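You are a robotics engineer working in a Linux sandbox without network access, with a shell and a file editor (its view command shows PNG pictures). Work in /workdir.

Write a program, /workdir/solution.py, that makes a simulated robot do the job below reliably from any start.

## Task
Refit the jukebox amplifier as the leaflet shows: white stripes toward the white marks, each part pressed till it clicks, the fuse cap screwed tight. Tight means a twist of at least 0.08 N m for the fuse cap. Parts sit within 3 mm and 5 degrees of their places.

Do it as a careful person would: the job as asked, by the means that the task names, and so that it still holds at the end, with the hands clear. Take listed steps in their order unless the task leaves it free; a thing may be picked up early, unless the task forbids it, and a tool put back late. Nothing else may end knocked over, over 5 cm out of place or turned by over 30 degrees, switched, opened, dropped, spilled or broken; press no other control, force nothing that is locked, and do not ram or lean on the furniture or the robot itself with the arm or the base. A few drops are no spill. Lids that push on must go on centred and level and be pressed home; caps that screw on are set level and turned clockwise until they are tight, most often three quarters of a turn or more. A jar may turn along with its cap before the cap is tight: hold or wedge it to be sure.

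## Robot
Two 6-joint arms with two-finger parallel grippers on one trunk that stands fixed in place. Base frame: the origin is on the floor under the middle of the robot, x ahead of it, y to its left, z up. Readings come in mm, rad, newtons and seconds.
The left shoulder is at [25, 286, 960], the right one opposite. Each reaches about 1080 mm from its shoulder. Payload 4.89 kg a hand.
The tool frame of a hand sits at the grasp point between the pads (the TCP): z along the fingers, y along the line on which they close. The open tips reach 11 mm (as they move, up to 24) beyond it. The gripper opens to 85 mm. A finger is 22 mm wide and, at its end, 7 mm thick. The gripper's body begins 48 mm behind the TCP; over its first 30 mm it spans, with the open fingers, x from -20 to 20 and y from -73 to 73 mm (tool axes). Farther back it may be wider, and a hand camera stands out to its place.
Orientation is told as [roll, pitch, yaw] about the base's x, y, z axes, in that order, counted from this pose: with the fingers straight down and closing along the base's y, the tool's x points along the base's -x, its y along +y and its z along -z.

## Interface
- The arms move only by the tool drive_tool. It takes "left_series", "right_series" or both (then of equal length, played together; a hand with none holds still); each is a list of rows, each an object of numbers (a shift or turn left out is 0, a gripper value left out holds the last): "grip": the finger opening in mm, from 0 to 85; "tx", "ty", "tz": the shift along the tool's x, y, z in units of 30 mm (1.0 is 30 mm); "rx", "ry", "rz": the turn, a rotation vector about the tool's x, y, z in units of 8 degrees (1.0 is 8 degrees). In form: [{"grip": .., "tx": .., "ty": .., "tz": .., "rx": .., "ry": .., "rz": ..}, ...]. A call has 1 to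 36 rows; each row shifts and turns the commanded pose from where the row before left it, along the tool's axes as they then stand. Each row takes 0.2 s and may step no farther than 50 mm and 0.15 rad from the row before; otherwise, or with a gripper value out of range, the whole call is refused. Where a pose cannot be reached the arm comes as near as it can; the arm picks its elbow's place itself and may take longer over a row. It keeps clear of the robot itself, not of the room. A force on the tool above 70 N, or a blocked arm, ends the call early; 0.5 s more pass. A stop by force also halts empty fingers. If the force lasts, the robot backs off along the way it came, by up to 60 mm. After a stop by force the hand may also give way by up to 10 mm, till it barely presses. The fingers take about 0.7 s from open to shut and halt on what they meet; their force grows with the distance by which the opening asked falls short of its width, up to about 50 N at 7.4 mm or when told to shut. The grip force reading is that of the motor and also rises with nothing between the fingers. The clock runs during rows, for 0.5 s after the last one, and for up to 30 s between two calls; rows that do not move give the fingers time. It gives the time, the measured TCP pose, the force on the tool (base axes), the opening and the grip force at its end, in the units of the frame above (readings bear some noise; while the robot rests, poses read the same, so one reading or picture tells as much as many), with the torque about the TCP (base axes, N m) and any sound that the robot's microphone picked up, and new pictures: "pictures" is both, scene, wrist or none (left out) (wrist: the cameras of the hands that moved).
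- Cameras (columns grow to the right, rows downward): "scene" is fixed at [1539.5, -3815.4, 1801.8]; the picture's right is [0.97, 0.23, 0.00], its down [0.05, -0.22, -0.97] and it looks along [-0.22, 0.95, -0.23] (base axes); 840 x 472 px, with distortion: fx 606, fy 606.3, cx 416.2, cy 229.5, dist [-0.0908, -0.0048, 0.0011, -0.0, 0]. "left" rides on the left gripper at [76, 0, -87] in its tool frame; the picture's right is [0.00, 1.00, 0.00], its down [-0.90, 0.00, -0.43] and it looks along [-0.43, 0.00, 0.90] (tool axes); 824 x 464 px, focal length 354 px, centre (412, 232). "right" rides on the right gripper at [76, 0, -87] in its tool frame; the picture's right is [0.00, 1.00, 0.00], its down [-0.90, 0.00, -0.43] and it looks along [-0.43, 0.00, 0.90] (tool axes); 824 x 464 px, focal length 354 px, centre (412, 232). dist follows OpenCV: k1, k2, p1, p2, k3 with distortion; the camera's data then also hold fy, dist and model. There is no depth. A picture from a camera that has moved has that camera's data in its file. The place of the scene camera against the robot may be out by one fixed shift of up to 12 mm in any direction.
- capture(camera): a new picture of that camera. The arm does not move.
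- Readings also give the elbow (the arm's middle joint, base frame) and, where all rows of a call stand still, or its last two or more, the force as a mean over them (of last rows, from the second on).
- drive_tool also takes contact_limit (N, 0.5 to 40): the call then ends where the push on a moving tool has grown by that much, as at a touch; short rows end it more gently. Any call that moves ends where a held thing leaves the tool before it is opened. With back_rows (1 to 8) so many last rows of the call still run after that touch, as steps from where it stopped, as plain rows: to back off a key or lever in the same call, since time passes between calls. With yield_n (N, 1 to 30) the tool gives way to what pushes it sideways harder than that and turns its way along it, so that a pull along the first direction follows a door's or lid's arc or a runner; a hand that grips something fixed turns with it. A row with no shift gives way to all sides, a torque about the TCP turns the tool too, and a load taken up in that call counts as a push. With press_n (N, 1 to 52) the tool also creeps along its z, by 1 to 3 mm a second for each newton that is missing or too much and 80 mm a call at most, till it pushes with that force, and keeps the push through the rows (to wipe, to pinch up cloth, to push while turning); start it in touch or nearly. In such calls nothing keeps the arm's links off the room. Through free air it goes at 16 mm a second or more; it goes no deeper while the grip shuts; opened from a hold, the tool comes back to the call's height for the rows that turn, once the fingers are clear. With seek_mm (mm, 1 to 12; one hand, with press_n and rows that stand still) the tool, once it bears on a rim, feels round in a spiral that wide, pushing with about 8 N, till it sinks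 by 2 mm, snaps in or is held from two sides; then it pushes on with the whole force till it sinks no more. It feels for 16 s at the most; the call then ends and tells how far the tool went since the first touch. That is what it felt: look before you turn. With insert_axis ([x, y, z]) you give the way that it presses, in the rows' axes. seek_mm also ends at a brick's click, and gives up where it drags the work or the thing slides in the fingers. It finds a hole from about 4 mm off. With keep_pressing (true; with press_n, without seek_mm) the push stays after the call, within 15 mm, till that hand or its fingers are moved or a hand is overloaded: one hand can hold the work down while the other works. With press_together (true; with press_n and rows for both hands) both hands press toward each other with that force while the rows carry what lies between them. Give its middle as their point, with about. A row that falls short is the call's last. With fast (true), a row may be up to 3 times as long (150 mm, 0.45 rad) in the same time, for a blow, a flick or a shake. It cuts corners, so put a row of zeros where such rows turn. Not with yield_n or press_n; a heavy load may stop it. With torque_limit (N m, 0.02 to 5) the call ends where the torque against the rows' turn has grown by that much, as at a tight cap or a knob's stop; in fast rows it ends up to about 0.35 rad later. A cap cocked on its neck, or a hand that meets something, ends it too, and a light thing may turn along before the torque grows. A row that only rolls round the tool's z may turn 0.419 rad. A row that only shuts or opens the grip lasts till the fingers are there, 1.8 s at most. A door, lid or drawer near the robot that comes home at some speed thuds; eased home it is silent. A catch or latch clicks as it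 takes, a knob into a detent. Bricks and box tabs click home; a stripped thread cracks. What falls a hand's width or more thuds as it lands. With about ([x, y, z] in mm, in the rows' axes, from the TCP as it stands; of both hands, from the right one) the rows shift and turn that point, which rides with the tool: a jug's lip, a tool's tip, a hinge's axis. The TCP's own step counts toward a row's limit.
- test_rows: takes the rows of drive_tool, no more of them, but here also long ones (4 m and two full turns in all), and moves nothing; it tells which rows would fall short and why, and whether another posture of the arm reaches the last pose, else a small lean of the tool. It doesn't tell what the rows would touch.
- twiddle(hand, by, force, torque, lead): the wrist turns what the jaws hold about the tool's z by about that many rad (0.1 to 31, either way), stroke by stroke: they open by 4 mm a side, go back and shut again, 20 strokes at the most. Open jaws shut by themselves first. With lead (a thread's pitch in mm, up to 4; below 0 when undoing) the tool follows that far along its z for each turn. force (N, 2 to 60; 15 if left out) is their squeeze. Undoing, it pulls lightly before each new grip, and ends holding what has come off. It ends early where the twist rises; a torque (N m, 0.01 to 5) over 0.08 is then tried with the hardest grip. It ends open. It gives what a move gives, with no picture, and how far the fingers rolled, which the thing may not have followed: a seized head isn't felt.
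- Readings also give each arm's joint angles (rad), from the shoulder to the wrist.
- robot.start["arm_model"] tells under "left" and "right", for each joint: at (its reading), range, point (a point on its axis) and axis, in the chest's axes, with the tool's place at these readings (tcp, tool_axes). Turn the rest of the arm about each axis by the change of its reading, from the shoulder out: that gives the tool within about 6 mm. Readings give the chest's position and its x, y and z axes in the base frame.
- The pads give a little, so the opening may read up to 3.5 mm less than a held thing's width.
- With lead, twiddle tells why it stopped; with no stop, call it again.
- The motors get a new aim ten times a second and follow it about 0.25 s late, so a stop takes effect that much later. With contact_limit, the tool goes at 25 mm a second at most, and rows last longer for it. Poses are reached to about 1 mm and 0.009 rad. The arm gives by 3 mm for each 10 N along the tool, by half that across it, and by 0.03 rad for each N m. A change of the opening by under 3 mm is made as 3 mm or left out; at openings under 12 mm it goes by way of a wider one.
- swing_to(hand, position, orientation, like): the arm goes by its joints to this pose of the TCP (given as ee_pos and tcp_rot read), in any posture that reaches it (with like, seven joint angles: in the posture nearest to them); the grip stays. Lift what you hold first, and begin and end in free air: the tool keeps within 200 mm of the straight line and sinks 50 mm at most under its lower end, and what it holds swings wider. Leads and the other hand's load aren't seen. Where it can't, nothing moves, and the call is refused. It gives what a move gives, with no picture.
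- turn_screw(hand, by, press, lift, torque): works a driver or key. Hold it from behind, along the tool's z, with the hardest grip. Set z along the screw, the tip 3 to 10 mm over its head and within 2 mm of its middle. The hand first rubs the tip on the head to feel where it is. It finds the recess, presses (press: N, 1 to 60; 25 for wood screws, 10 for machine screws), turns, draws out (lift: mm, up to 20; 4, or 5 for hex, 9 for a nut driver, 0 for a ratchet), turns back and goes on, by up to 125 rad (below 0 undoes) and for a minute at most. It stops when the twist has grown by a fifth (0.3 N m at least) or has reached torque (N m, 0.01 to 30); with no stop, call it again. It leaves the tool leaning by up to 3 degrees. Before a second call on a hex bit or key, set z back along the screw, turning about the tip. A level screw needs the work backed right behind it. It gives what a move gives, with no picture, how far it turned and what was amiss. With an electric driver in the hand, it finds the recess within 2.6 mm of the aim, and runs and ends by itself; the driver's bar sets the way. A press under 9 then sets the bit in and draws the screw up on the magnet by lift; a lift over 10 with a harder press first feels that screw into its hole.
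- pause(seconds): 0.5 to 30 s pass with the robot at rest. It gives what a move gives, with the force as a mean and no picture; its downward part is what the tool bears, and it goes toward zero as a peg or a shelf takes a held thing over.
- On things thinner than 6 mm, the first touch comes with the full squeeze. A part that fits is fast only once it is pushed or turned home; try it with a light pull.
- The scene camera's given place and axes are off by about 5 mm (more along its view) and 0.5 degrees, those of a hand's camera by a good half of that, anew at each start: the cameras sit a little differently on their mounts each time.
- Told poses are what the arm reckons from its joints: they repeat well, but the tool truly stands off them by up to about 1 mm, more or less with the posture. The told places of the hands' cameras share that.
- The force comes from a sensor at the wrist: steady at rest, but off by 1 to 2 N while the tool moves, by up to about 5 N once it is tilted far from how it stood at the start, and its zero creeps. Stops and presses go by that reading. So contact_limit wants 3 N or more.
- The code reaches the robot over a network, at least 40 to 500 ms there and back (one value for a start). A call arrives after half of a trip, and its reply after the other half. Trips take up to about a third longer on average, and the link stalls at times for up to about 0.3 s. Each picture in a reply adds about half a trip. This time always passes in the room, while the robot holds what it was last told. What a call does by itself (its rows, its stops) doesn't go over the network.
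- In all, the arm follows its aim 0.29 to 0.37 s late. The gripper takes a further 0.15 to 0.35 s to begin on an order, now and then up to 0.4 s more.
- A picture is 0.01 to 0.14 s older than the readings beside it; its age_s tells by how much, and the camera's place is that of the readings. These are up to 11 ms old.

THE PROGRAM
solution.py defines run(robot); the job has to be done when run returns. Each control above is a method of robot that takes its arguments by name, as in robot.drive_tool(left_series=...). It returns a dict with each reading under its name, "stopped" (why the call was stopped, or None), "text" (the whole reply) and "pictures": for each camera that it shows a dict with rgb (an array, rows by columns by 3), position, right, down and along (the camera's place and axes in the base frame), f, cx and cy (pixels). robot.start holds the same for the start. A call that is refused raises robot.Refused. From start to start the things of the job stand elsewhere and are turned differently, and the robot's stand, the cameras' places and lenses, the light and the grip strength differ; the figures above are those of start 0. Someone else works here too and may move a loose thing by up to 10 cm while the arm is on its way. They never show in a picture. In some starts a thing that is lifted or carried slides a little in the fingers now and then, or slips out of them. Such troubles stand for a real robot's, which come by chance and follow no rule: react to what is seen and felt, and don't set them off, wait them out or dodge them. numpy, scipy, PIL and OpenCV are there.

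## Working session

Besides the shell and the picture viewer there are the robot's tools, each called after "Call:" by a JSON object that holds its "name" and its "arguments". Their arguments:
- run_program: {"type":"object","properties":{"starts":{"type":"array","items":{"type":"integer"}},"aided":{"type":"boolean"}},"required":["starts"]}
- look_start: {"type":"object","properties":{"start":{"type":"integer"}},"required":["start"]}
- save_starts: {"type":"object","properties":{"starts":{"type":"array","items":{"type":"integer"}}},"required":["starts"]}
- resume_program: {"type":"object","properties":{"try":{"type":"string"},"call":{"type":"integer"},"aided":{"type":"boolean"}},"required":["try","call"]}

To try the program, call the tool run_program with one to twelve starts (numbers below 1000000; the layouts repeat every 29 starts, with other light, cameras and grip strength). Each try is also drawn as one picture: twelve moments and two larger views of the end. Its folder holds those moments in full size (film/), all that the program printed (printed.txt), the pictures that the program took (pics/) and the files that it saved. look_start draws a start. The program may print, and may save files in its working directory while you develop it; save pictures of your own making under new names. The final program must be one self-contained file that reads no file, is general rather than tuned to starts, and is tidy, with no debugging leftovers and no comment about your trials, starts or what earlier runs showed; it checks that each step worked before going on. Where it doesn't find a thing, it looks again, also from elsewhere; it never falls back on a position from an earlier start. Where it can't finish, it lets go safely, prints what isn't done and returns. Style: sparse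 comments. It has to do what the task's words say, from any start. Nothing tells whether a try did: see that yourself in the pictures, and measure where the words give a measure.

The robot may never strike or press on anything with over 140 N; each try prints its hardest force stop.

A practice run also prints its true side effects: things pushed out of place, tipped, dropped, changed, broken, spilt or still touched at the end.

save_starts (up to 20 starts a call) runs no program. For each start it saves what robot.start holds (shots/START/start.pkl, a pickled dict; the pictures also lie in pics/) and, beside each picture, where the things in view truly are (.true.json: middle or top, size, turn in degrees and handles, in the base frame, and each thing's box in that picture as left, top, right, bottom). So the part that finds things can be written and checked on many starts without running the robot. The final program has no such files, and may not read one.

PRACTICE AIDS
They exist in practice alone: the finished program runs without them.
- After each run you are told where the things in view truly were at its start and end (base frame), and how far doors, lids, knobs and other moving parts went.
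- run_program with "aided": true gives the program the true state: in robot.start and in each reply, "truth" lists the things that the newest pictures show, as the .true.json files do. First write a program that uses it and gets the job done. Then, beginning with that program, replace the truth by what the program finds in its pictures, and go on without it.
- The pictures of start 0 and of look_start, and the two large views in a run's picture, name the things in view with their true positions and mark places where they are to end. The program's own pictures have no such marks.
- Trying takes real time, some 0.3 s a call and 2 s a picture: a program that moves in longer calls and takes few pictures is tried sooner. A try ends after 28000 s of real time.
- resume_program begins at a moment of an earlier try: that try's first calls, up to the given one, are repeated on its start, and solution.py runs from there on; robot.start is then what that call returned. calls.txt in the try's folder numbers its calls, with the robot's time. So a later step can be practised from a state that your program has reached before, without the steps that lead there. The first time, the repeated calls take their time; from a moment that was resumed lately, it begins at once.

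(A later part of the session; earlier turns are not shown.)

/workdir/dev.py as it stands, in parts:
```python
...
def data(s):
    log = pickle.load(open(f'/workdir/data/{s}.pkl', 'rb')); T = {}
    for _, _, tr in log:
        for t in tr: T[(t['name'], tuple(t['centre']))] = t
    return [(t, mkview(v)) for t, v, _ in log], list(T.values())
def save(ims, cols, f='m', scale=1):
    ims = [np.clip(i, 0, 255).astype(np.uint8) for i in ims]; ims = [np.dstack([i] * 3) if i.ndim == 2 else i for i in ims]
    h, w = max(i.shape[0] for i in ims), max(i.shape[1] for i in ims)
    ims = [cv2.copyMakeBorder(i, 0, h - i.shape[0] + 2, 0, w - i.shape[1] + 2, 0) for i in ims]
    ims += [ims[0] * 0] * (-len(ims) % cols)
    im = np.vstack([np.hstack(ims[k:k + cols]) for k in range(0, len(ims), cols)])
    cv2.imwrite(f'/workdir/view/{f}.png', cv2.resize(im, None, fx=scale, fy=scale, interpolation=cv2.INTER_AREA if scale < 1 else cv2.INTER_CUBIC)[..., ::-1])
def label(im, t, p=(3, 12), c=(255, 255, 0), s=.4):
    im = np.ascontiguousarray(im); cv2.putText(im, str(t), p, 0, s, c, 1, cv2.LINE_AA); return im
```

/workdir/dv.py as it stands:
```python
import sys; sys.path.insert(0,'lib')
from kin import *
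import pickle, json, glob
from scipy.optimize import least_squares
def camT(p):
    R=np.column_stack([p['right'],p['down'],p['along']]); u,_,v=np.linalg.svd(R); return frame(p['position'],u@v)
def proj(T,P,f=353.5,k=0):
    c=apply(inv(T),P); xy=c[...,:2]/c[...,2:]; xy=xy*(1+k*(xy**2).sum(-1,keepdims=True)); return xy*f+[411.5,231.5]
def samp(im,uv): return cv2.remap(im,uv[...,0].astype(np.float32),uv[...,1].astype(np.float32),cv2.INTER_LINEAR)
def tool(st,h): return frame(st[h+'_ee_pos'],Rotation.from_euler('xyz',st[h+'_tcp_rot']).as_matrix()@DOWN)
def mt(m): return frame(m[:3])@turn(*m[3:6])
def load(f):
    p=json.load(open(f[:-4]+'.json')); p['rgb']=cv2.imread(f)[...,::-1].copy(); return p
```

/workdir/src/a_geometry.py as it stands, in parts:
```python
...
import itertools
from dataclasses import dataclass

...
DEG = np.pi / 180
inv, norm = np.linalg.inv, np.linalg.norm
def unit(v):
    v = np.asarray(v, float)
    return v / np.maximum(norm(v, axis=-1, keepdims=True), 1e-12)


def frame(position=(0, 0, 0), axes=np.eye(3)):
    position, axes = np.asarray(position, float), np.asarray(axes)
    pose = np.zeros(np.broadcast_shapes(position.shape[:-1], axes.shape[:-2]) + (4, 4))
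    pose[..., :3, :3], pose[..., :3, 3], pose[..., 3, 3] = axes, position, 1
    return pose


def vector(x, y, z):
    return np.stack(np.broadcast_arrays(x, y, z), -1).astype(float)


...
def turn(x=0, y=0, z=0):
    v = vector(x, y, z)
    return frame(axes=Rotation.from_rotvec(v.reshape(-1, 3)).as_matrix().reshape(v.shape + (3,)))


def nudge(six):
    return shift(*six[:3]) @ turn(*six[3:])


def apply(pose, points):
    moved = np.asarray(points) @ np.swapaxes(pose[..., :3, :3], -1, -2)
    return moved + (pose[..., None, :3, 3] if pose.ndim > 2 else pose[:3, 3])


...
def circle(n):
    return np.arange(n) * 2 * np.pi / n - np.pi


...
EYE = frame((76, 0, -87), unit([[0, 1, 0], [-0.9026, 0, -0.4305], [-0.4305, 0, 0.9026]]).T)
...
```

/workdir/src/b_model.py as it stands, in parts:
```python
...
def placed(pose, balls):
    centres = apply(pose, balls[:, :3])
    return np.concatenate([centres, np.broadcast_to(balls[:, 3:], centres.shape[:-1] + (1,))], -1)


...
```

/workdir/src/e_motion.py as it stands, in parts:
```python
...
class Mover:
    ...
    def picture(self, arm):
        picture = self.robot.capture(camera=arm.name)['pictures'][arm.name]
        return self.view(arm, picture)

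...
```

```bash
cd /workdir && cat src/e_motion.py src/x_collect.py dev.py; ls
```

```text
# ---------------------------------------------------------------- moving

MARGIN = 12
TRUNK = [Solid(shift(-40, 0, 750), (170, 250, 750)), Solid(shift(0, 0, 900), (150, 510, 120))]


class Arm:
    def __init__(self, name, start):
        self.name = name
        side = 1 if name == 'left' else -1
        self.chain = Chain(side, np.add(start['chest position'], start['arm_model'][name]['point'][0]))
        self.mount = np.zeros(6)
        self.load = None
        self.read(start)
        self.aim = self.measured

    def read(self, reply):
        def value(key):
            return np.asarray(reply[f'{self.name}_{key}'], float)

        self.measured = frame(value('ee_pos'), Rotation.from_euler('xyz', value('tcp_rot')).as_matrix()) @ DOWN
        self.q = np.delete(value('joint angles'), 2)
        self.opening, self.force, self.torque = float(value('width')), value('force'), value('torque')

    def balls(self, q, opening=None):
        tool, links = self.chain.forward(q)
        own = hand_balls(min(self.opening, 85) if opening is None else opening)
        if self.load:
            own = np.vstack([own, placed(self.load.pose, self.load.kind.balls())])
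        return np.concatenate([placed(tool, own), links], -2)


class Mover:
    """Plans and makes moves that keep clear of the scene."""

    def __init__(self, robot, scene):
        self.robot, self.scene = robot, scene
        self.arms = [Arm(name, robot.start) for name in ('left', 'right')]
        self.random = np.random.default_rng(0)

    def other(self, arm):
        return self.arms[arm is self.arms[0]]

    def gaps(self, arm, q, opening=None, alone=False, ignore=()):
        balls = arm.balls(q, opening)
        gaps = np.minimum(self.scene.gaps(balls, ignore), gap_to_solids(balls[..., :-2, :], TRUNK))
        if not alone:
            other = self.other(arm)
            gaps = np.minimum(gaps, gap_to_balls(balls, other.balls(other.q)))
        return gaps

    def first_free(self, arm, poses, costs, margin=MARGIN, **options):
        """Yields the indices of the poses that are in reach and clear, the cheapest first."""
        q = arm.chain.joints(poses)
        order = [i for i in np.argsort(costs, kind='stable') if np.isfinite(q[i, 0] + costs[i])]
        for k in range(0, len(order), 40):
            batch = np.array(order[k:k + 40])
            yield from batch[self.gaps(arm, q[batch], **options) >= margin]

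    def sweep(self, arm, a, b):
        """Joint angles from a to b, in steps that a row can take."""
        t = np.linspace(0, 1, 41)
        poses = arm.chain.forward(a + (b - a) * t[:, None])[0]
        steps = inv(poses[:-1]) @ poses[1:]
        length = np.r_[0, np.cumsum(np.maximum(norm(steps[:, :3, 3], axis=1) / 42, angle_of(steps) / 0.13) + 1e-6)]
        t = np.interp(np.linspace(0, length[-1], int(length[-1]) + 2), length, t)
        return a + (b - a) * t[1:, None]

    def route(self, arm, goal):
        """Joint waypoints to the goal."""
        start = arm.q
        ends = self.gaps(arm, np.array([start, goal]))
        places = arm.chain.forward(np.array([start, goal]))[0]

        def clear(a, b):
            q = np.linspace(a, b, 3 * len(self.sweep(arm, a, b)) + 1)
            away = norm(arm.chain.forward(q)[0][:, None, :3, 3] - places[:, :3, 3], axis=-1)
            return (self.gaps(arm, q) >= np.minimum(MARGIN, (ends - 1 + 0.1 * away).min(1))).all()

        if clear(start, goal):
            return [goal]
        lifts = [shift(z=z) @ shift(*-back * unit((p[:3, 3] - arm.chain.base) * [1, 1, 0])) @ p
                 for p in places for z, back in ((60, 0), (130, 30), (220, 100), (300, 200))]
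        nodes = [q for q in arm.chain.joints(np.array(lifts)) if np.isfinite(q[0])]
        for spread in (0.0, 0.3, 0.6):
            mix = self.random.random((14, 1))
            extra = start * mix + goal * (1 - mix) + spread * self.random.normal(size=(14, 6))
            extra[:, 1] -= self.random.uniform(0.1, 0.6, 14)
            nodes += list(np.clip(extra, JOINTS_LOW, JOINTS_HIGH))
            nodes = [q for q, gap in zip(nodes, self.gaps(arm, np.array(nodes))) if gap > MARGIN]
            path = shortest_path([start, goal] + nodes, clear)
            if path:
                return path
        raise Failed(f'no clear way for the {arm.name} arm')

    def take(self, reply):
        for arm in self.arms:
            arm.read(reply)
        return reply

    def drive(self, arm, rows, **options):
        for k in range(0, len(rows), 36):
            reply = self.take(self.robot.drive_tool(**{arm.name + '_series': rows[k:k + 36]}, **options))
            if reply['stopped']:
                arm.aim = arm.measured
                break
        return reply

    def follow(self, arm, poses, **options):
        steps = inv(np.concatenate([arm.aim[None], poses[:-1]])) @ poses
        turns = Rotation.from_matrix(steps[:, :3, :3]).as_rotvec() / (8 * DEG)
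        rows = [dict(zip(('tx', 'ty', 'tz', 'rx', 'ry', 'rz'), map(float, [*step[:3, 3] / 30, *rv])))
                for step, rv in zip(steps, turns)]
        arm.aim = poses[-1]
        return self.drive(arm, rows, **options)

    def straight(self, arm, pose, step=30, **options):
        return self.follow(arm, np.concatenate([between(arm.aim, pose, step), [pose]]), **options)

    def go(self, arm, pose):
        goal, q, poses = arm.chain.joints(pose), arm.q, []
        for point in self.route(arm, goal):
            poses += list(arm.chain.forward(np.vstack([self.sweep(arm, q, point), point]))[0])
            q = point
        return self.follow(arm, np.array(poses))

    def grip(self, arm, opening):
        return self.drive(arm, [{'grip': float(np.clip(opening, 0, 85))}])

    def picture(self, arm):
        picture = self.robot.capture(camera=arm.name)['pictures'][arm.name]
        return self.view(arm, picture)

    def view(self, arm, picture):
        return View(picture, arm, np.vstack([a.balls(a.q) for a in self.arms]))


def shortest_path(nodes, clear):
    """The way from the first node to the second, testing only those legs that a shortest way uses."""
    nodes = np.array(nodes)
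    cost = norm((nodes[:, None] - nodes) * [3, 3, 2, 1, 1, 0.5], axis=-1) + 0.5
    cost[0, 1] = cost[1, 0] = np.inf
    tested = set()
    while True:
        before = dijkstra(cost, indices=0, return_predecessors=True)[1]
        path = [1]
        while path[0] > 0:
            path.insert(0, before[path[0]])
        if path[0] < 0:
            return None
        for a, b in zip(path, path[1:]):
            if (a, b) not in tested and not clear(nodes[a], nodes[b]):
                cost[a, b] = cost[b, a] = np.inf
                break
            tested.add((a, b))
        else:
            return list(nodes[path[1:]])


import pickle, time
class Scene0:
    def __init__(s): s.solids = [Solid(shift(800, 0, 365), (1000, 1500, 365))]
    def gaps(s, balls, ignore): return gap_to_solids(balls, s.solids)
def run(robot):
    sc = Scene0(); m = Mover(robot, sc); log = []
    ch = [t for t in robot.start['truth'] if 'chassis' in t['name']][0]
    C = shift(*ch['centre'][:2], 730) @ turn(z=ch['yaw'] * DEG); W = C if abs(ch['yaw']) < 110 else C @ turn(z=np.pi)
    sc.solids += chassis_solids(C) + [Solid(W @ shift(400, 300, 140), (800, 140, 140)), Solid(W @ shift(400, 250, 50), (800, 140, 50)), Solid(W @ shift(900, 0, 140), (450, 600, 140))]
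    for a in m.arms: log.append(('start', m.view(a, robot.start['pictures'][a.name]), robot.start['truth']))
    def snap(a, tag):
        r = robot.capture(camera=a.name); log.append((tag, m.view(a, r['pictures'][a.name]), r['truth']))
    def park(a):
        s = a.chain.side; m.go(a, shift(420, s * 520, 1100) @ DOWN)
    def look(a, target, dist, roll0, tilt0=0, az0=0, rw=1):
        tilt, az, roll = combos(np.radians([0, 10, 20, 30, 40, 50]), circle(12), circle(24))
        d = vector(np.sin(tilt) * np.cos(az), np.sin(tilt) * np.sin(az), -np.cos(tilt))
        P = aimed(target, d, dist, roll)
        want = vector(np.sin(tilt0) * np.cos(az0), np.sin(tilt0) * np.sin(az0), -np.cos(tilt0))
        cost = 3 * norm(d - want, axis=1) + rw * np.abs(wrap(roll - roll0))
        for i in m.first_free(a, P, cost, 25, alone=True): return cost[i], P[i]
        return 99, None
    yaw = np.arctan2(W[1, 1], W[0, 1]); plan = {'left': [], 'right': []}
    for u, v in [(-260, -170), (-260, 70), (-30, 70), (-30, -170), (200, -170), (200, 70), (430, 70), (430, -170)]:
        o = [(look(a, apply(W, [u, v, 0]), 400, yaw), a) for a in m.arms]
        (c, P), a = min(o, key=lambda x: x[0][0] + norm(x[0][1][:3, 3] - x[1].chain.base) / 3000 if x[0][1] is not None else 99)
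        if P is not None: plan[a.name].append(P)
    for a in m.arms:
        park(m.other(a))
        for P in plan[a.name]:
            r = m.go(a, P); snap(a, 'survey')
            if r['stopped']: print(r['stopped'])
        for k, (dist, tilt, az, roll) in enumerate([(270, 0, 0, 0), (200, 20, 0, 90), (190, 25, 90, 180), (200, 20, 0, -90), (170, 25, -90, 0)]):
            c, P = look(a, apply(W, [-30, -20, 60]), dist, yaw + roll * DEG, tilt * DEG, yaw + az * DEG, 3)
            if P is not None:
                r = m.go(a, P); snap(a, 'calib')
                if r['stopped']: print(r['stopped'])
    pickle.dump([(t, v.__dict__, tr) for t, v, tr in log], open('log.pkl', 'wb'))
import pickle, glob, json, time, sys, os
for _f in sorted(glob.glob('/workdir/src/[a-f]_*.py')): exec(compile(open(_f).read(), _f, 'exec'))
np.set_printoptions(suppress=True, precision=2, linewidth=170)
def mkview(d):
    v = View.__new__(View); v.__dict__.update(d); return v
def data(s):
    log = pickle.load(open(f'/workdir/data/{s}.pkl', 'rb')); T = {}
    for _, _, tr in log:
        for t in tr: T[(t['name'], tuple(t['centre']))] = t
    return [(t, mkview(v)) for t, v, _ in log], list(T.values())
def save(ims, cols, f='m', scale=1):
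    ims = [np.clip(i, 0, 255).astype(np.uint8) for i in ims]; ims = [np.dstack([i] * 3) if i.ndim == 2 else i for i in ims]
    h, w = max(i.shape[0] for i in ims), max(i.shape[1] for i in ims)
    ims = [cv2.copyMakeBorder(i, 0, h - i.shape[0] + 2, 0, w - i.shape[1] + 2, 0) for i in ims]
    ims += [ims[0] * 0] * (-len(ims) % cols)
    im = np.vstack([np.hstack(ims[k:k + cols]) for k in range(0, len(ims), cols)])
    cv2.imwrite(f'/workdir/view/{f}.png', cv2.resize(im, None, fx=scale, fy=scale, interpolation=cv2.INTER_AREA if scale < 1 else cv2.INTER_CUBIC)[..., ::-1])
def label(im, t, p=(3, 12), c=(255, 255, 0), s=.4):
    im = np.ascontiguousarray(im); cv2.putText(im, str(t), p, 0, s, c, 1, cv2.LINE_AA); return im
cal0.pkl
data
dev.py
dv.py
lay.py
lib
mont.py
pics
runs
sheet.py
shots
show.sh
solution.py
src
start0
t1.py
t2.py
t3.py
view
```

```bash
cd /workdir && cat t1.py; cat > /tmp/a.py <<'E'
from dev import *
V,T=data(0)
for t in T: print(t)
save([v.rgb for t,v in V if t=='survey'],2,scale=1)
print([(t,v.hand) for t,v in V])
E
PYTHONPATH=. python /tmp/a.py
```

```text
from dv import *
log=pickle.load(open('runs/007_start0/log.pkl','rb'))
S=np.array([[-108,0,13],[-36,0,13],[36,0,13],[0,69,13],[-120,-64,10],[-65,-64,10],[-10,-64,10]],float)
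C=frame((752,80,772))@turn(z=np.radians(-45))
def ring(n,R,r,D,res):
    g=np.arange(-D,D+1e-6,res); X,Y=np.meshgrid(g,g); t=np.ones_like(X)
    for k in range(n):
        a=(k+.5)*np.pi/4 if n==8 else (k)*np.pi*2/9+A9
        t=np.minimum(t,np.clip((np.hypot(X-R*np.cos(a),Y-R*np.sin(a))-r)/0.5+.5,0,1))
    return t.astype(np.float32)
A9=np.pi/9
mounts={'left':np.zeros(6),'right':np.zeros(6)}
views=[('left',None,load(f'runs/005_start0/pics/{i:03d}_left.png')) for i in (9,5,14,19,24,28,33,38)]+log[:16]; f=353.5;k=0
for it in range(3):
    obs=[];tiles=[]
    for n,(h,st,p) in enumerate(views):
        T=camT(p)@mt(mounts[h]); g=cv2.cvtColor(p['rgb'],cv2.COLOR_RGB2GRAY); row=[]
        for i,s in enumerate(S):
            res=.25; D=20; gg=np.arange(-D,D+1e-6,res); X,Y=np.meshgrid(gg,gg)
            im=samp(g,proj(T,apply(C,np.stack([X+s[0],Y+s[1],0*X+s[2]],-1)),f,k)).astype(np.float32)
            t=ring(8,8.75,1.4,11.5,res) if i<4 else ring(9,5.9,.8,7.5,res)
            m=cv2.matchTemplate(im,t,cv2.TM_CCOEFF_NORMED); _,v,_,(x,y)=cv2.minMaxLoc(m)
            if 0<x<len(m)-1 and 0<y<len(m)-1 and v>.65:
                dx=(m[y,x-1]-m[y,x+1])/(2*(m[y,x-1]+m[y,x+1]-2*v)); dy=(m[y-1,x]-m[y+1,x])/(2*(m[y-1,x]+m[y+1,x]-2*v))
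                o=(np.array([x+dx,y+dy])-(len(m)-1)/2)*res
                obs.append((h,n,i,proj(T,apply(C,s+[*o,0]),f,k),v))
            row.append(im)
        tiles.append(np.hstack(row))
    def un(x):
        return x[:21].reshape(7,3),{'left':x[21:27],'right':x[27:33]},x[33],x[34]
    poses=[camT(v[2]) for v in views]
    def res_(x):
        s,m,f,k=un(x)
        return np.concatenate([proj(poses[n]@mt(m[h]),apply(C,s[i]),f,k)-uv for h,n,i,uv,v in obs]+[[(f-353.5)*FW,k*1000*FW],(s-S).ravel()*.01])
    FW=10
    r=least_squares(res_,np.r_[S.ravel(),mounts['left'],mounts['right'],f,k],loss='soft_l1',f_scale=.7,x_scale='jac')
    S,mounts,f,k=un(r.x); print(len(obs),np.median([o[4] for o in obs]),np.std(r.fun),np.median(np.abs(r.fun)))
np.set_printoptions(suppress=True,precision=4,linewidth=150)
print(np.round(S,2),mounts,f,k)
pickle.dump((S,mounts),open('cal0.pkl','wb'))
FW=0.001; r=least_squares(res_,r.x,loss='soft_l1',f_scale=.7,x_scale='jac'); print(np.round(r.x,3),np.std(r.fun))
obs=[o for o in obs if o[1]>=8]; FW=10
ch={'left':Chain(1,(60,420,960)),'right':Chain(-1,(60,-420,960))}
for name,fn in dict(cam=lambda h,st,p:camT(p),tool=lambda h,st,p:tool(st,h)@EYE,joints=lambda h,st,p:ch[h].fk(np.delete(st[h+'_joint angles'],2))@EYE).items():
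    poses=[fn(*v) if v[1] else None for v in views]
    r2=least_squares(res_,r.x,x_scale='jac'); print(name,np.std(r2.fun))
cv2.imwrite('view/m.png',cv2.resize(np.vstack([tiles[0],tiles[4],tiles[8]]),None,fx=1.5,fy=1.5).astype(np.uint8))Traceback (most recent call last):
  File "/tmp/a.py", line 1, in <module>
    from dev import *
  File "/workdir/dev.py", line 2, in <module>
    for _f in sorted(glob.glob('/workdir/src/[a-f]_*.py')): exec(compile(open(_f).read(), _f, 'exec'))
                                                            ~~~~^^^^^^^^^^^^^^^^^^^^^^^^^^^^^^^^^^^^^^
  File "/workdir/src/a_geometry.py", line 5, in <module>
    import cv2
ModuleNotFoundError: No module named 'cv2'
```

View /workdir/view/m.png

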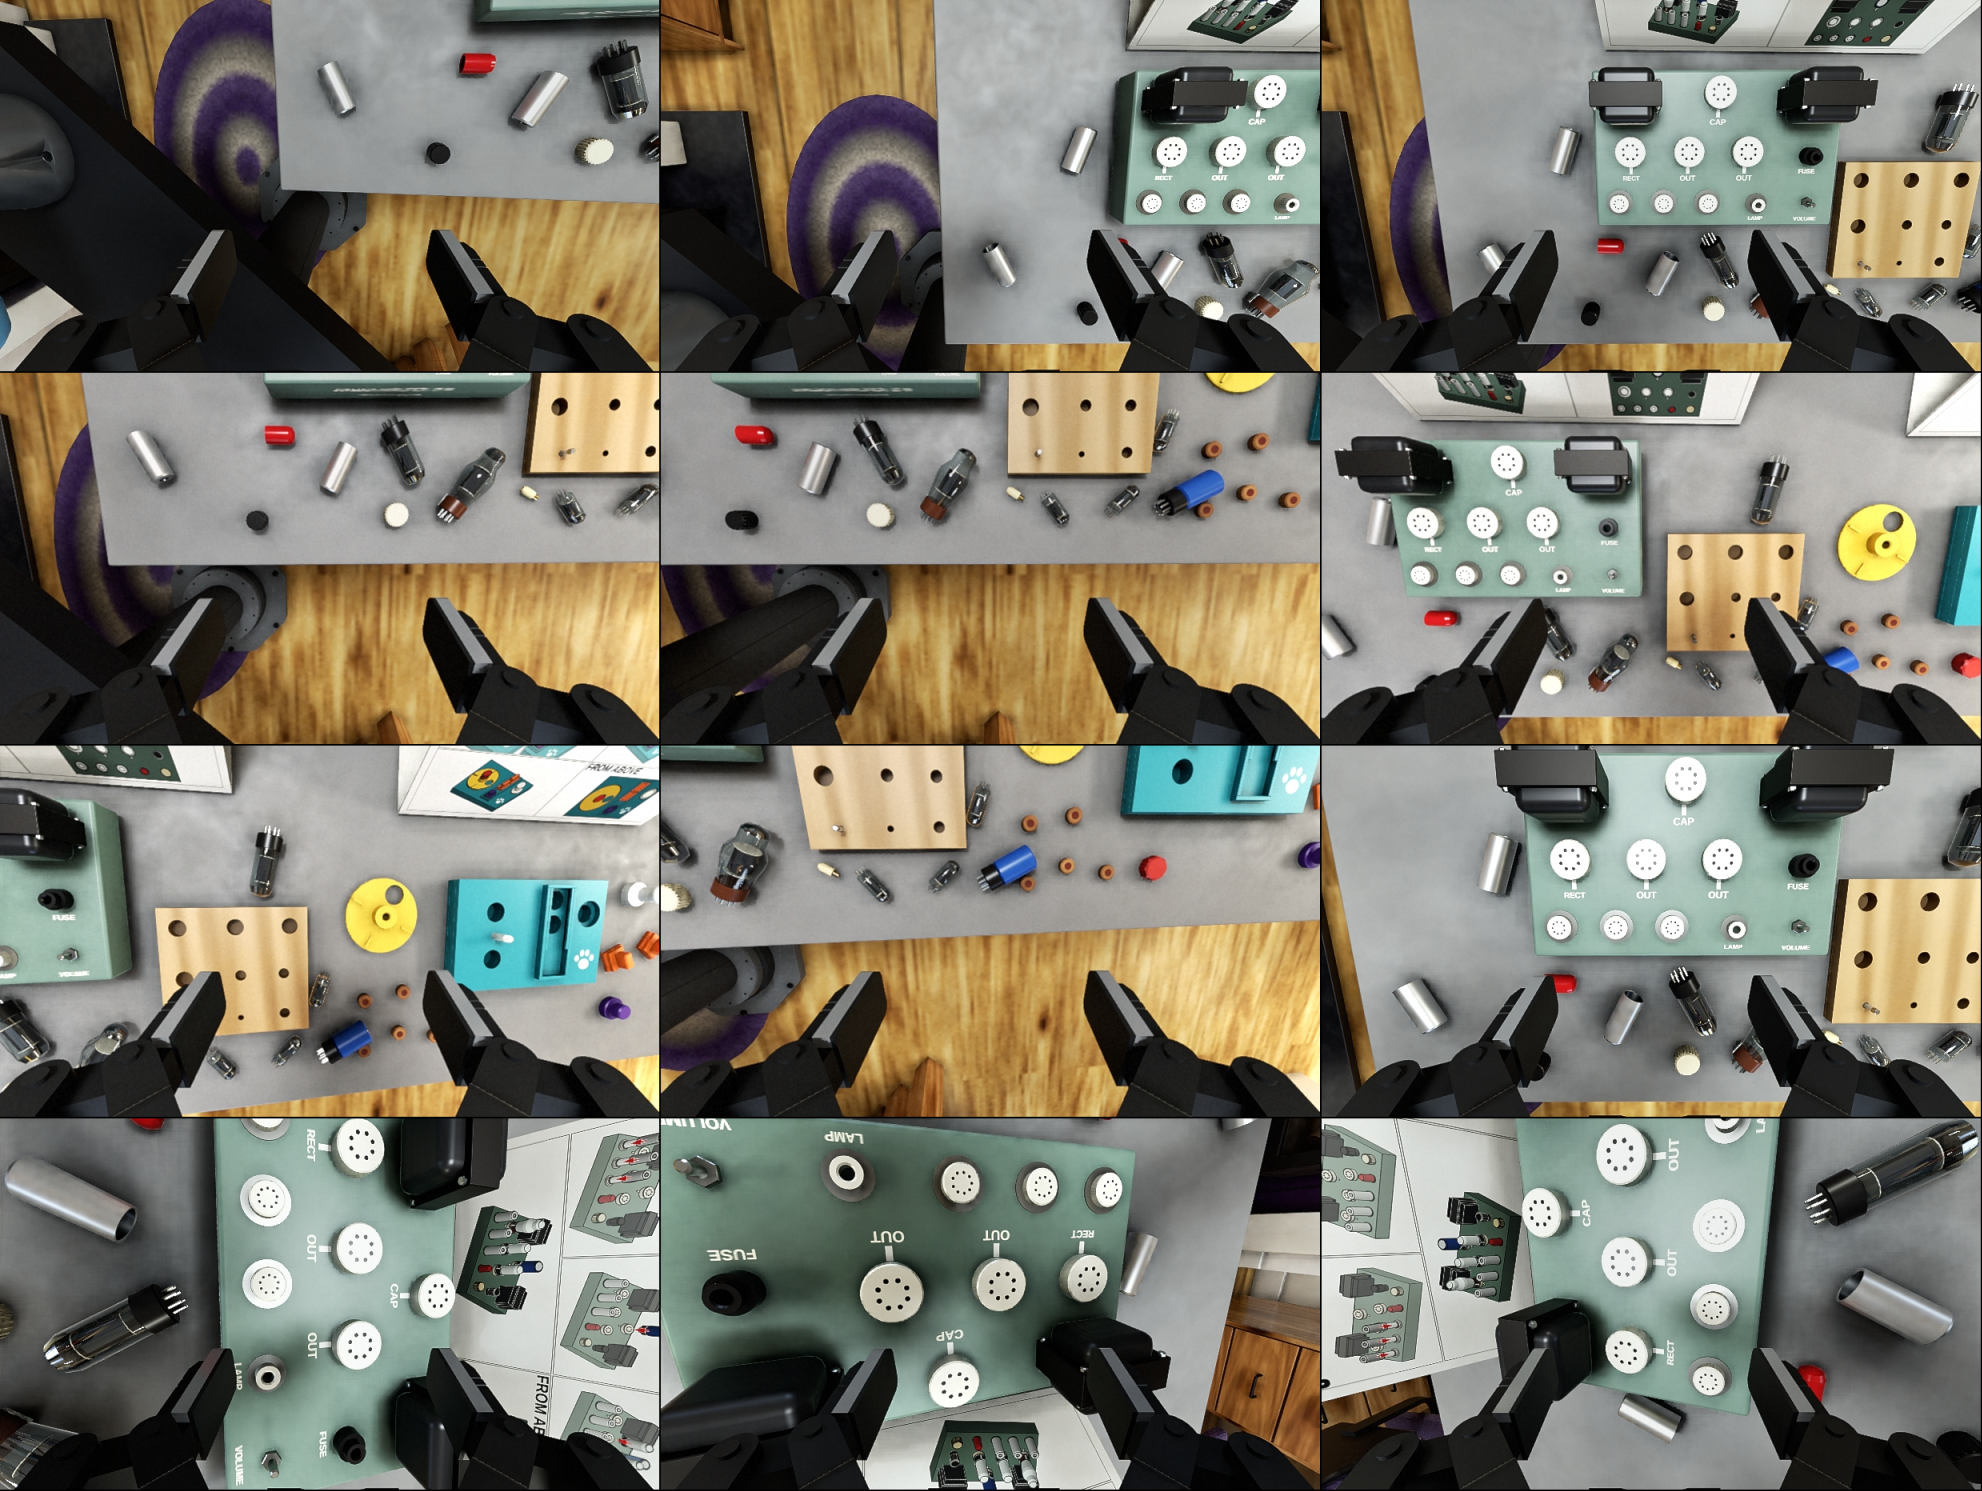

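```bash
cd /workdir && echo $PYTHONPATH; mkdir -p t; cat > py <<'E'
#!/bin/bash
cd /workdir; PYTHONPATH=/workdir:$PYTHONPATH OMP_NUM_THREADS=1 OPENBLAS_NUM_THREADS=1 python "$@"
E
chmod +x py
cat > t/a.py <<'E'
from dev import *
V,T=data(0)
for t in T: print(t)
print([(t,v.hand) for t,v in V])
ims=[]
for s in range(0,29,1):
    V,T=data(s); ims+= [label(V[0][1].rgb.copy(),s,(5,40),s=1.5),V[1][1].rgb]
save(ims,6,scale=.39)
E
./py t/a.py
```

```text
{'name': 'amplifier chassis', 'centre': [752.0, 80.0, 787.0], 'size': [300.0, 190.0, 114.0], 'yaw': -45.0, 'tilt': 0, 'foot_top_z': [730.0, 844.0]}
{'name': 'cartridge fuse', 'centre': [793.0, -194.0, 750.0], 'size': [6.0, 6.0, 32.0], 'yaw': -45.0, 'tilt': 0, 'foot_top_z': [734.0, 766.0]}
{'name': 'small valve', 'centre': [834.0, -319.0, 740.0], 'size': [21.0, 21.0, 52.0], 'yaw': 178.0, 'tilt': 90, 'foot_top_z': [730.0, 751.0]}
{'name': 'valve shield', 'centre': [416.0, 179.0, 744.0], 'size': [28.0, 27.0, 60.0], 'yaw': -18.0, 'tilt': 90, 'foot_top_z': [730.0, 757.0]}
{'name': 'small valve', 'centre': [763.0, -262.0, 740.0], 'size': [21.0, 21.0, 52.0], 'yaw': 83.0, 'tilt': 90, 'foot_top_z': [730.0, 751.0]}
{'name': 'valve shield', 'centre': [611.0, 220.0, 744.0], 'size': [28.0, 27.0, 60.0], 'yaw': 115.0, 'tilt': 90, 'foot_top_z': [730.0, 757.0]}
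{'name': 'small valve', 'centre': [930.0, -291.0, 740.0], 'size': [21.0, 21.0, 52.0], 'yaw': -65.0, 'tilt': 90, 'foot_top_z': [728.0, 752.0]}
{'name': 'valve shield', 'centre': [578.0, -3.0, 744.0], 'size': [28.0, 27.0, 60.0], 'yaw': -72.0, 'tilt': 90, 'foot_top_z': [730.0, 757.0]}
{'name': 'capacitor', 'centre': [896.0, -371.0, 747.0], 'size': [34.0, 34.0, 78.0], 'yaw': 72.0, 'tilt': 90, 'foot_top_z': [730.0, 764.0]}
{'name': 'tall valve', 'centre': [682.0, -141.0, 750.0], 'size': [42.0, 42.0, 106.0], 'yaw': 121.0, 'tilt': 85, 'foot_top_z': [720.0, 780.0]}
{'name': 'output valve', 'centre': [1004.0, -118.0, 746.0], 'size': [33.0, 32.0, 88.0], 'yaw': -57.0, 'tilt': 91, 'foot_top_z': [729.0, 763.0]}
{'name': 'output valve', 'centre': [651.0, -48.0, 746.0], 'size': [33.0, 32.0, 88.0], 'yaw': -17.0, 'tilt': 91, 'foot_top_z': [729.0, 763.0]}
{'name': 'fuse cap', 'centre': [453.0, 27.0, 742.0], 'size': [25.0, 25.0, 25.0], 'yaw': 22.0, 'tilt': 0, 'foot_top_z': [730.0, 755.0]}
{'name': 'pilot bulb', 'centre': [739.0, -211.0, 735.0], 'size': [10.0, 10.0, 26.0], 'yaw': -77.0, 'tilt': 90, 'foot_top_z': [730.0, 740.0]}
{'name': 'lamp cover', 'centre': [555.0, 79.0, 741.0], 'size': [22.0, 22.0, 37.0], 'yaw': -46.0, 'tilt': 90, 'foot_top_z': [730.0, 752.0]}
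{'name': 'volume knob', 'centre': [590.0, -101.0, 740.0], 'size': [30.0, 30.0, 20.0], 'yaw': -2.0, 'tilt': 0, 'foot_top_z': [730.0, 750.0]}
{'name': 'amplifier leaflet', 'centre': [960.0, 188.0, 863.0], 'size': [420.0, 193.0, 265.0], 'yaw': -46.0, 'tilt': 0, 'foot_top_z': [730.0, 995.0]}
{'name': 'valve block', 'centre': [875.0, -190.0, 739.0], 'size': [185.0, 170.0, 18.0], 'yaw': -45.0, 'tilt': 0, 'foot_top_z': [730.0, 748.0]}
{'name': 'window wheel', 'centre': [1068.0, -283.0, 741.0], 'size': [108.0, 105.0, 22.0], 'yaw': 15.0, 'tilt': 0, 'foot_top_z': [730.0, 752.0]}
{'name': 'round dog treat', 'centre': [906.0, -409.0, 736.0], 'size': [21.0, 20.0, 12.0], 'yaw': -41.0, 'tilt': 0, 'foot_top_z': [730.0, 742.0]}
[('start', 'left'), ('start', 'right'), ('survey', 'left'), ('survey', 'left'), ('survey', 'left'), ('calib', 'left'), ('calib', 'left'), ('calib', 'left'), ('calib', 'left'), ('calib', 'left'), ('survey', 'right'), ('survey', 'right'), ('survey', 'right'), ('survey', 'right'), ('survey', 'right'), ('calib', 'right'), ('calib', 'right'), ('calib', 'right'), ('calib', 'right'), ('calib', 'right')]
```

View /workdir/view/m.png

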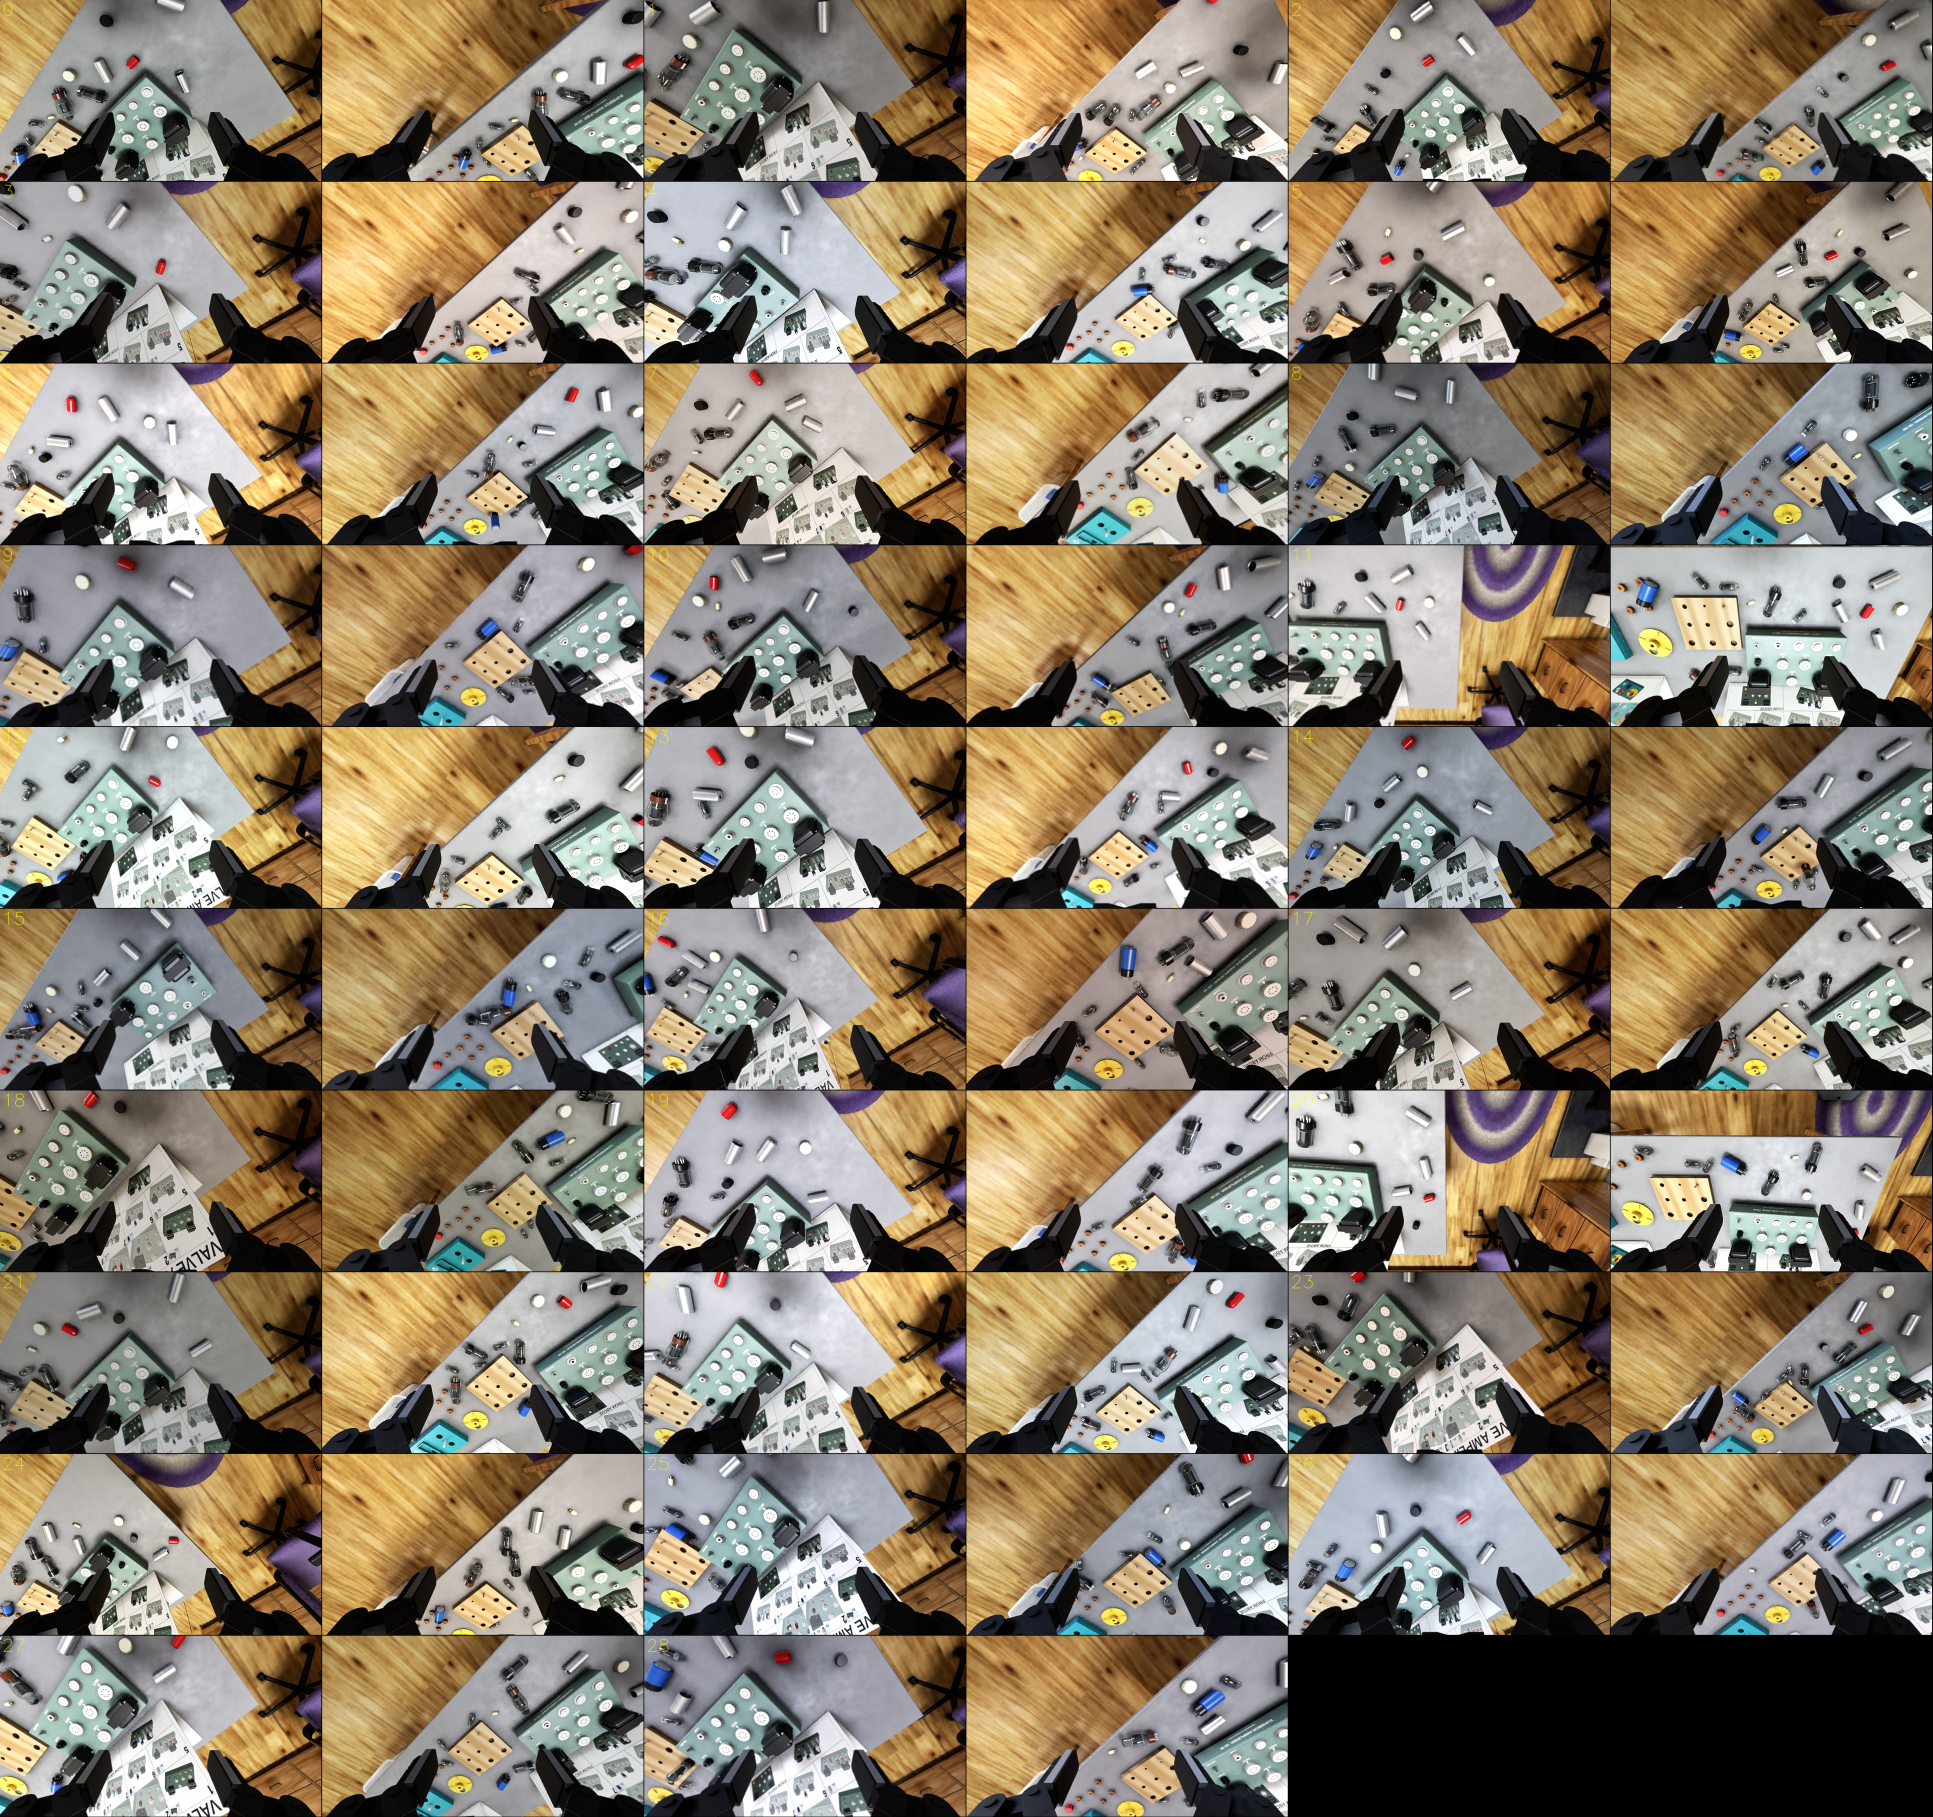

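```bash
cd /workdir && cat > src/c_view.py <<'E'
# ---------------------------------------------------------------- pictures

def blur(image, sigma):
    return cv2.GaussianBlur(image, (0, 0), sigma)


def disc(radius):
    return cv2.getStructuringElement(cv2.MORPH_ELLIPSE, (2 * int(radius) + 1,) * 2)


def sample(image, pixels):
    """Reads a picture between its pixels; outside it is 0."""
    flat = pixels.reshape(-1, 2).astype(np.float32)
    padded = np.resize(flat, (len(flat) // 1000 + 1, 1000, 2))
    values = cv2.remap(image, padded, None, cv2.INTER_LINEAR).reshape((-1,) + image.shape[2:])
    return values[:len(flat)].reshape(pixels.shape[:-1] + image.shape[2:])


class View:
    """A hand camera's picture, with the pixels that the robot itself covers."""

    def __init__(self, picture, arm, robot_balls):
        self.rgb, self.hand, self.tool, self.mount = picture['rgb'], arm.name, arm.measured, arm.mount
        self.focal, self.centre = picture['f'], np.array([picture['cx'], picture['cy']]) - 0.5
        self.robot_balls = robot_balls

    @property
    def camera(self):
        return self.tool @ EYE @ nudge(self.mount)

    def project(self, points, camera=None):
        p = apply(inv(self.camera if camera is None else camera), points)
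        return p[..., :2] / np.maximum(p[..., 2:], 1e-3) * self.focal + self.centre

    def cover(self, balls):
        """The pixels that the spheres hide."""
        mask = np.zeros(self.rgb.shape[:2], np.uint8)
        rim = vector(np.cos(circle(12)), np.sin(circle(12)), 0)
        for *centre, radius in placed(inv(self.camera), balls):
            ray = unit(centre)
            side = unit(np.cross(ray, [0.01, 1, 0]))
            p = centre + radius * 1.04 * rim @ np.array([side, np.cross(ray, side), ray])
            if p[:, 2].min() > 10:
                cv2.fillConvexPoly(mask, np.int32(p[:, :2] / p[:, 2:] * self.focal + self.centre + 0.5), 1)
        return mask

    @cached_property
    def clear(self):
        """1 where the robot is not in the way."""
        hidden = cv2.morphologyEx(self.cover(self.robot_balls + [0, 0, 0, 1.5]), cv2.MORPH_CLOSE, disc(12))
        return 1 - hidden.astype(np.float32)


def aimed(target, direction, distance, roll):
    """Tool poses whose camera looks along direction and has the target clear of the fingers."""
    along = unit(direction)
    right = unit(np.cross(along, vector(np.cos(roll), np.sin(roll), 0)))
    camera = frame(target - along * np.reshape(distance, (-1, 1)), np.stack([right, np.cross(along, right), along], -1))
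    return camera @ turn(x=-10 * DEG) @ inv(EYE)


E
sed -i 's/^from dataclasses import dataclass/from dataclasses import dataclass\nfrom functools import cached_property/' src/a_geometry.py
cat > t/a.py <<'E'
from dev import *
ims=[]
for s,k in ((8,3),(18,3),(15,11),(12,11),(2,10),(27,2)):
    V,T=data(s); v=V[k][1]
    t0=time.time(); c=v.clear; print(time.time()-t0)
    g=np.log(v.rgb.astype(np.float32).mean(2)+12)
    a=blur(g,1.0); m=np.hypot(cv2.Sobel(a,-1,1,0),cv2.Sobel(a,-1,0,1))/8
    print(s,np.percentile(m,[10,25,50]))
    ims+=[v.rgb+(1-c[...,None])*[40,0,0],m*5000]
save(ims[:8],2,scale=1)
E
./py t/a.py
```

```text
0.023345470428466797
8 [0.   0.01 0.02]
0.020006895065307617
18 [0.   0.01 0.02]
0.018990039825439453
15 [0.   0.01 0.02]
0.018440961837768555
12 [0.   0.   0.01]
0.019065141677856445
2 [0.   0.   0.01]
0.019201993942260742
27 [0.   0.   0.01]
```

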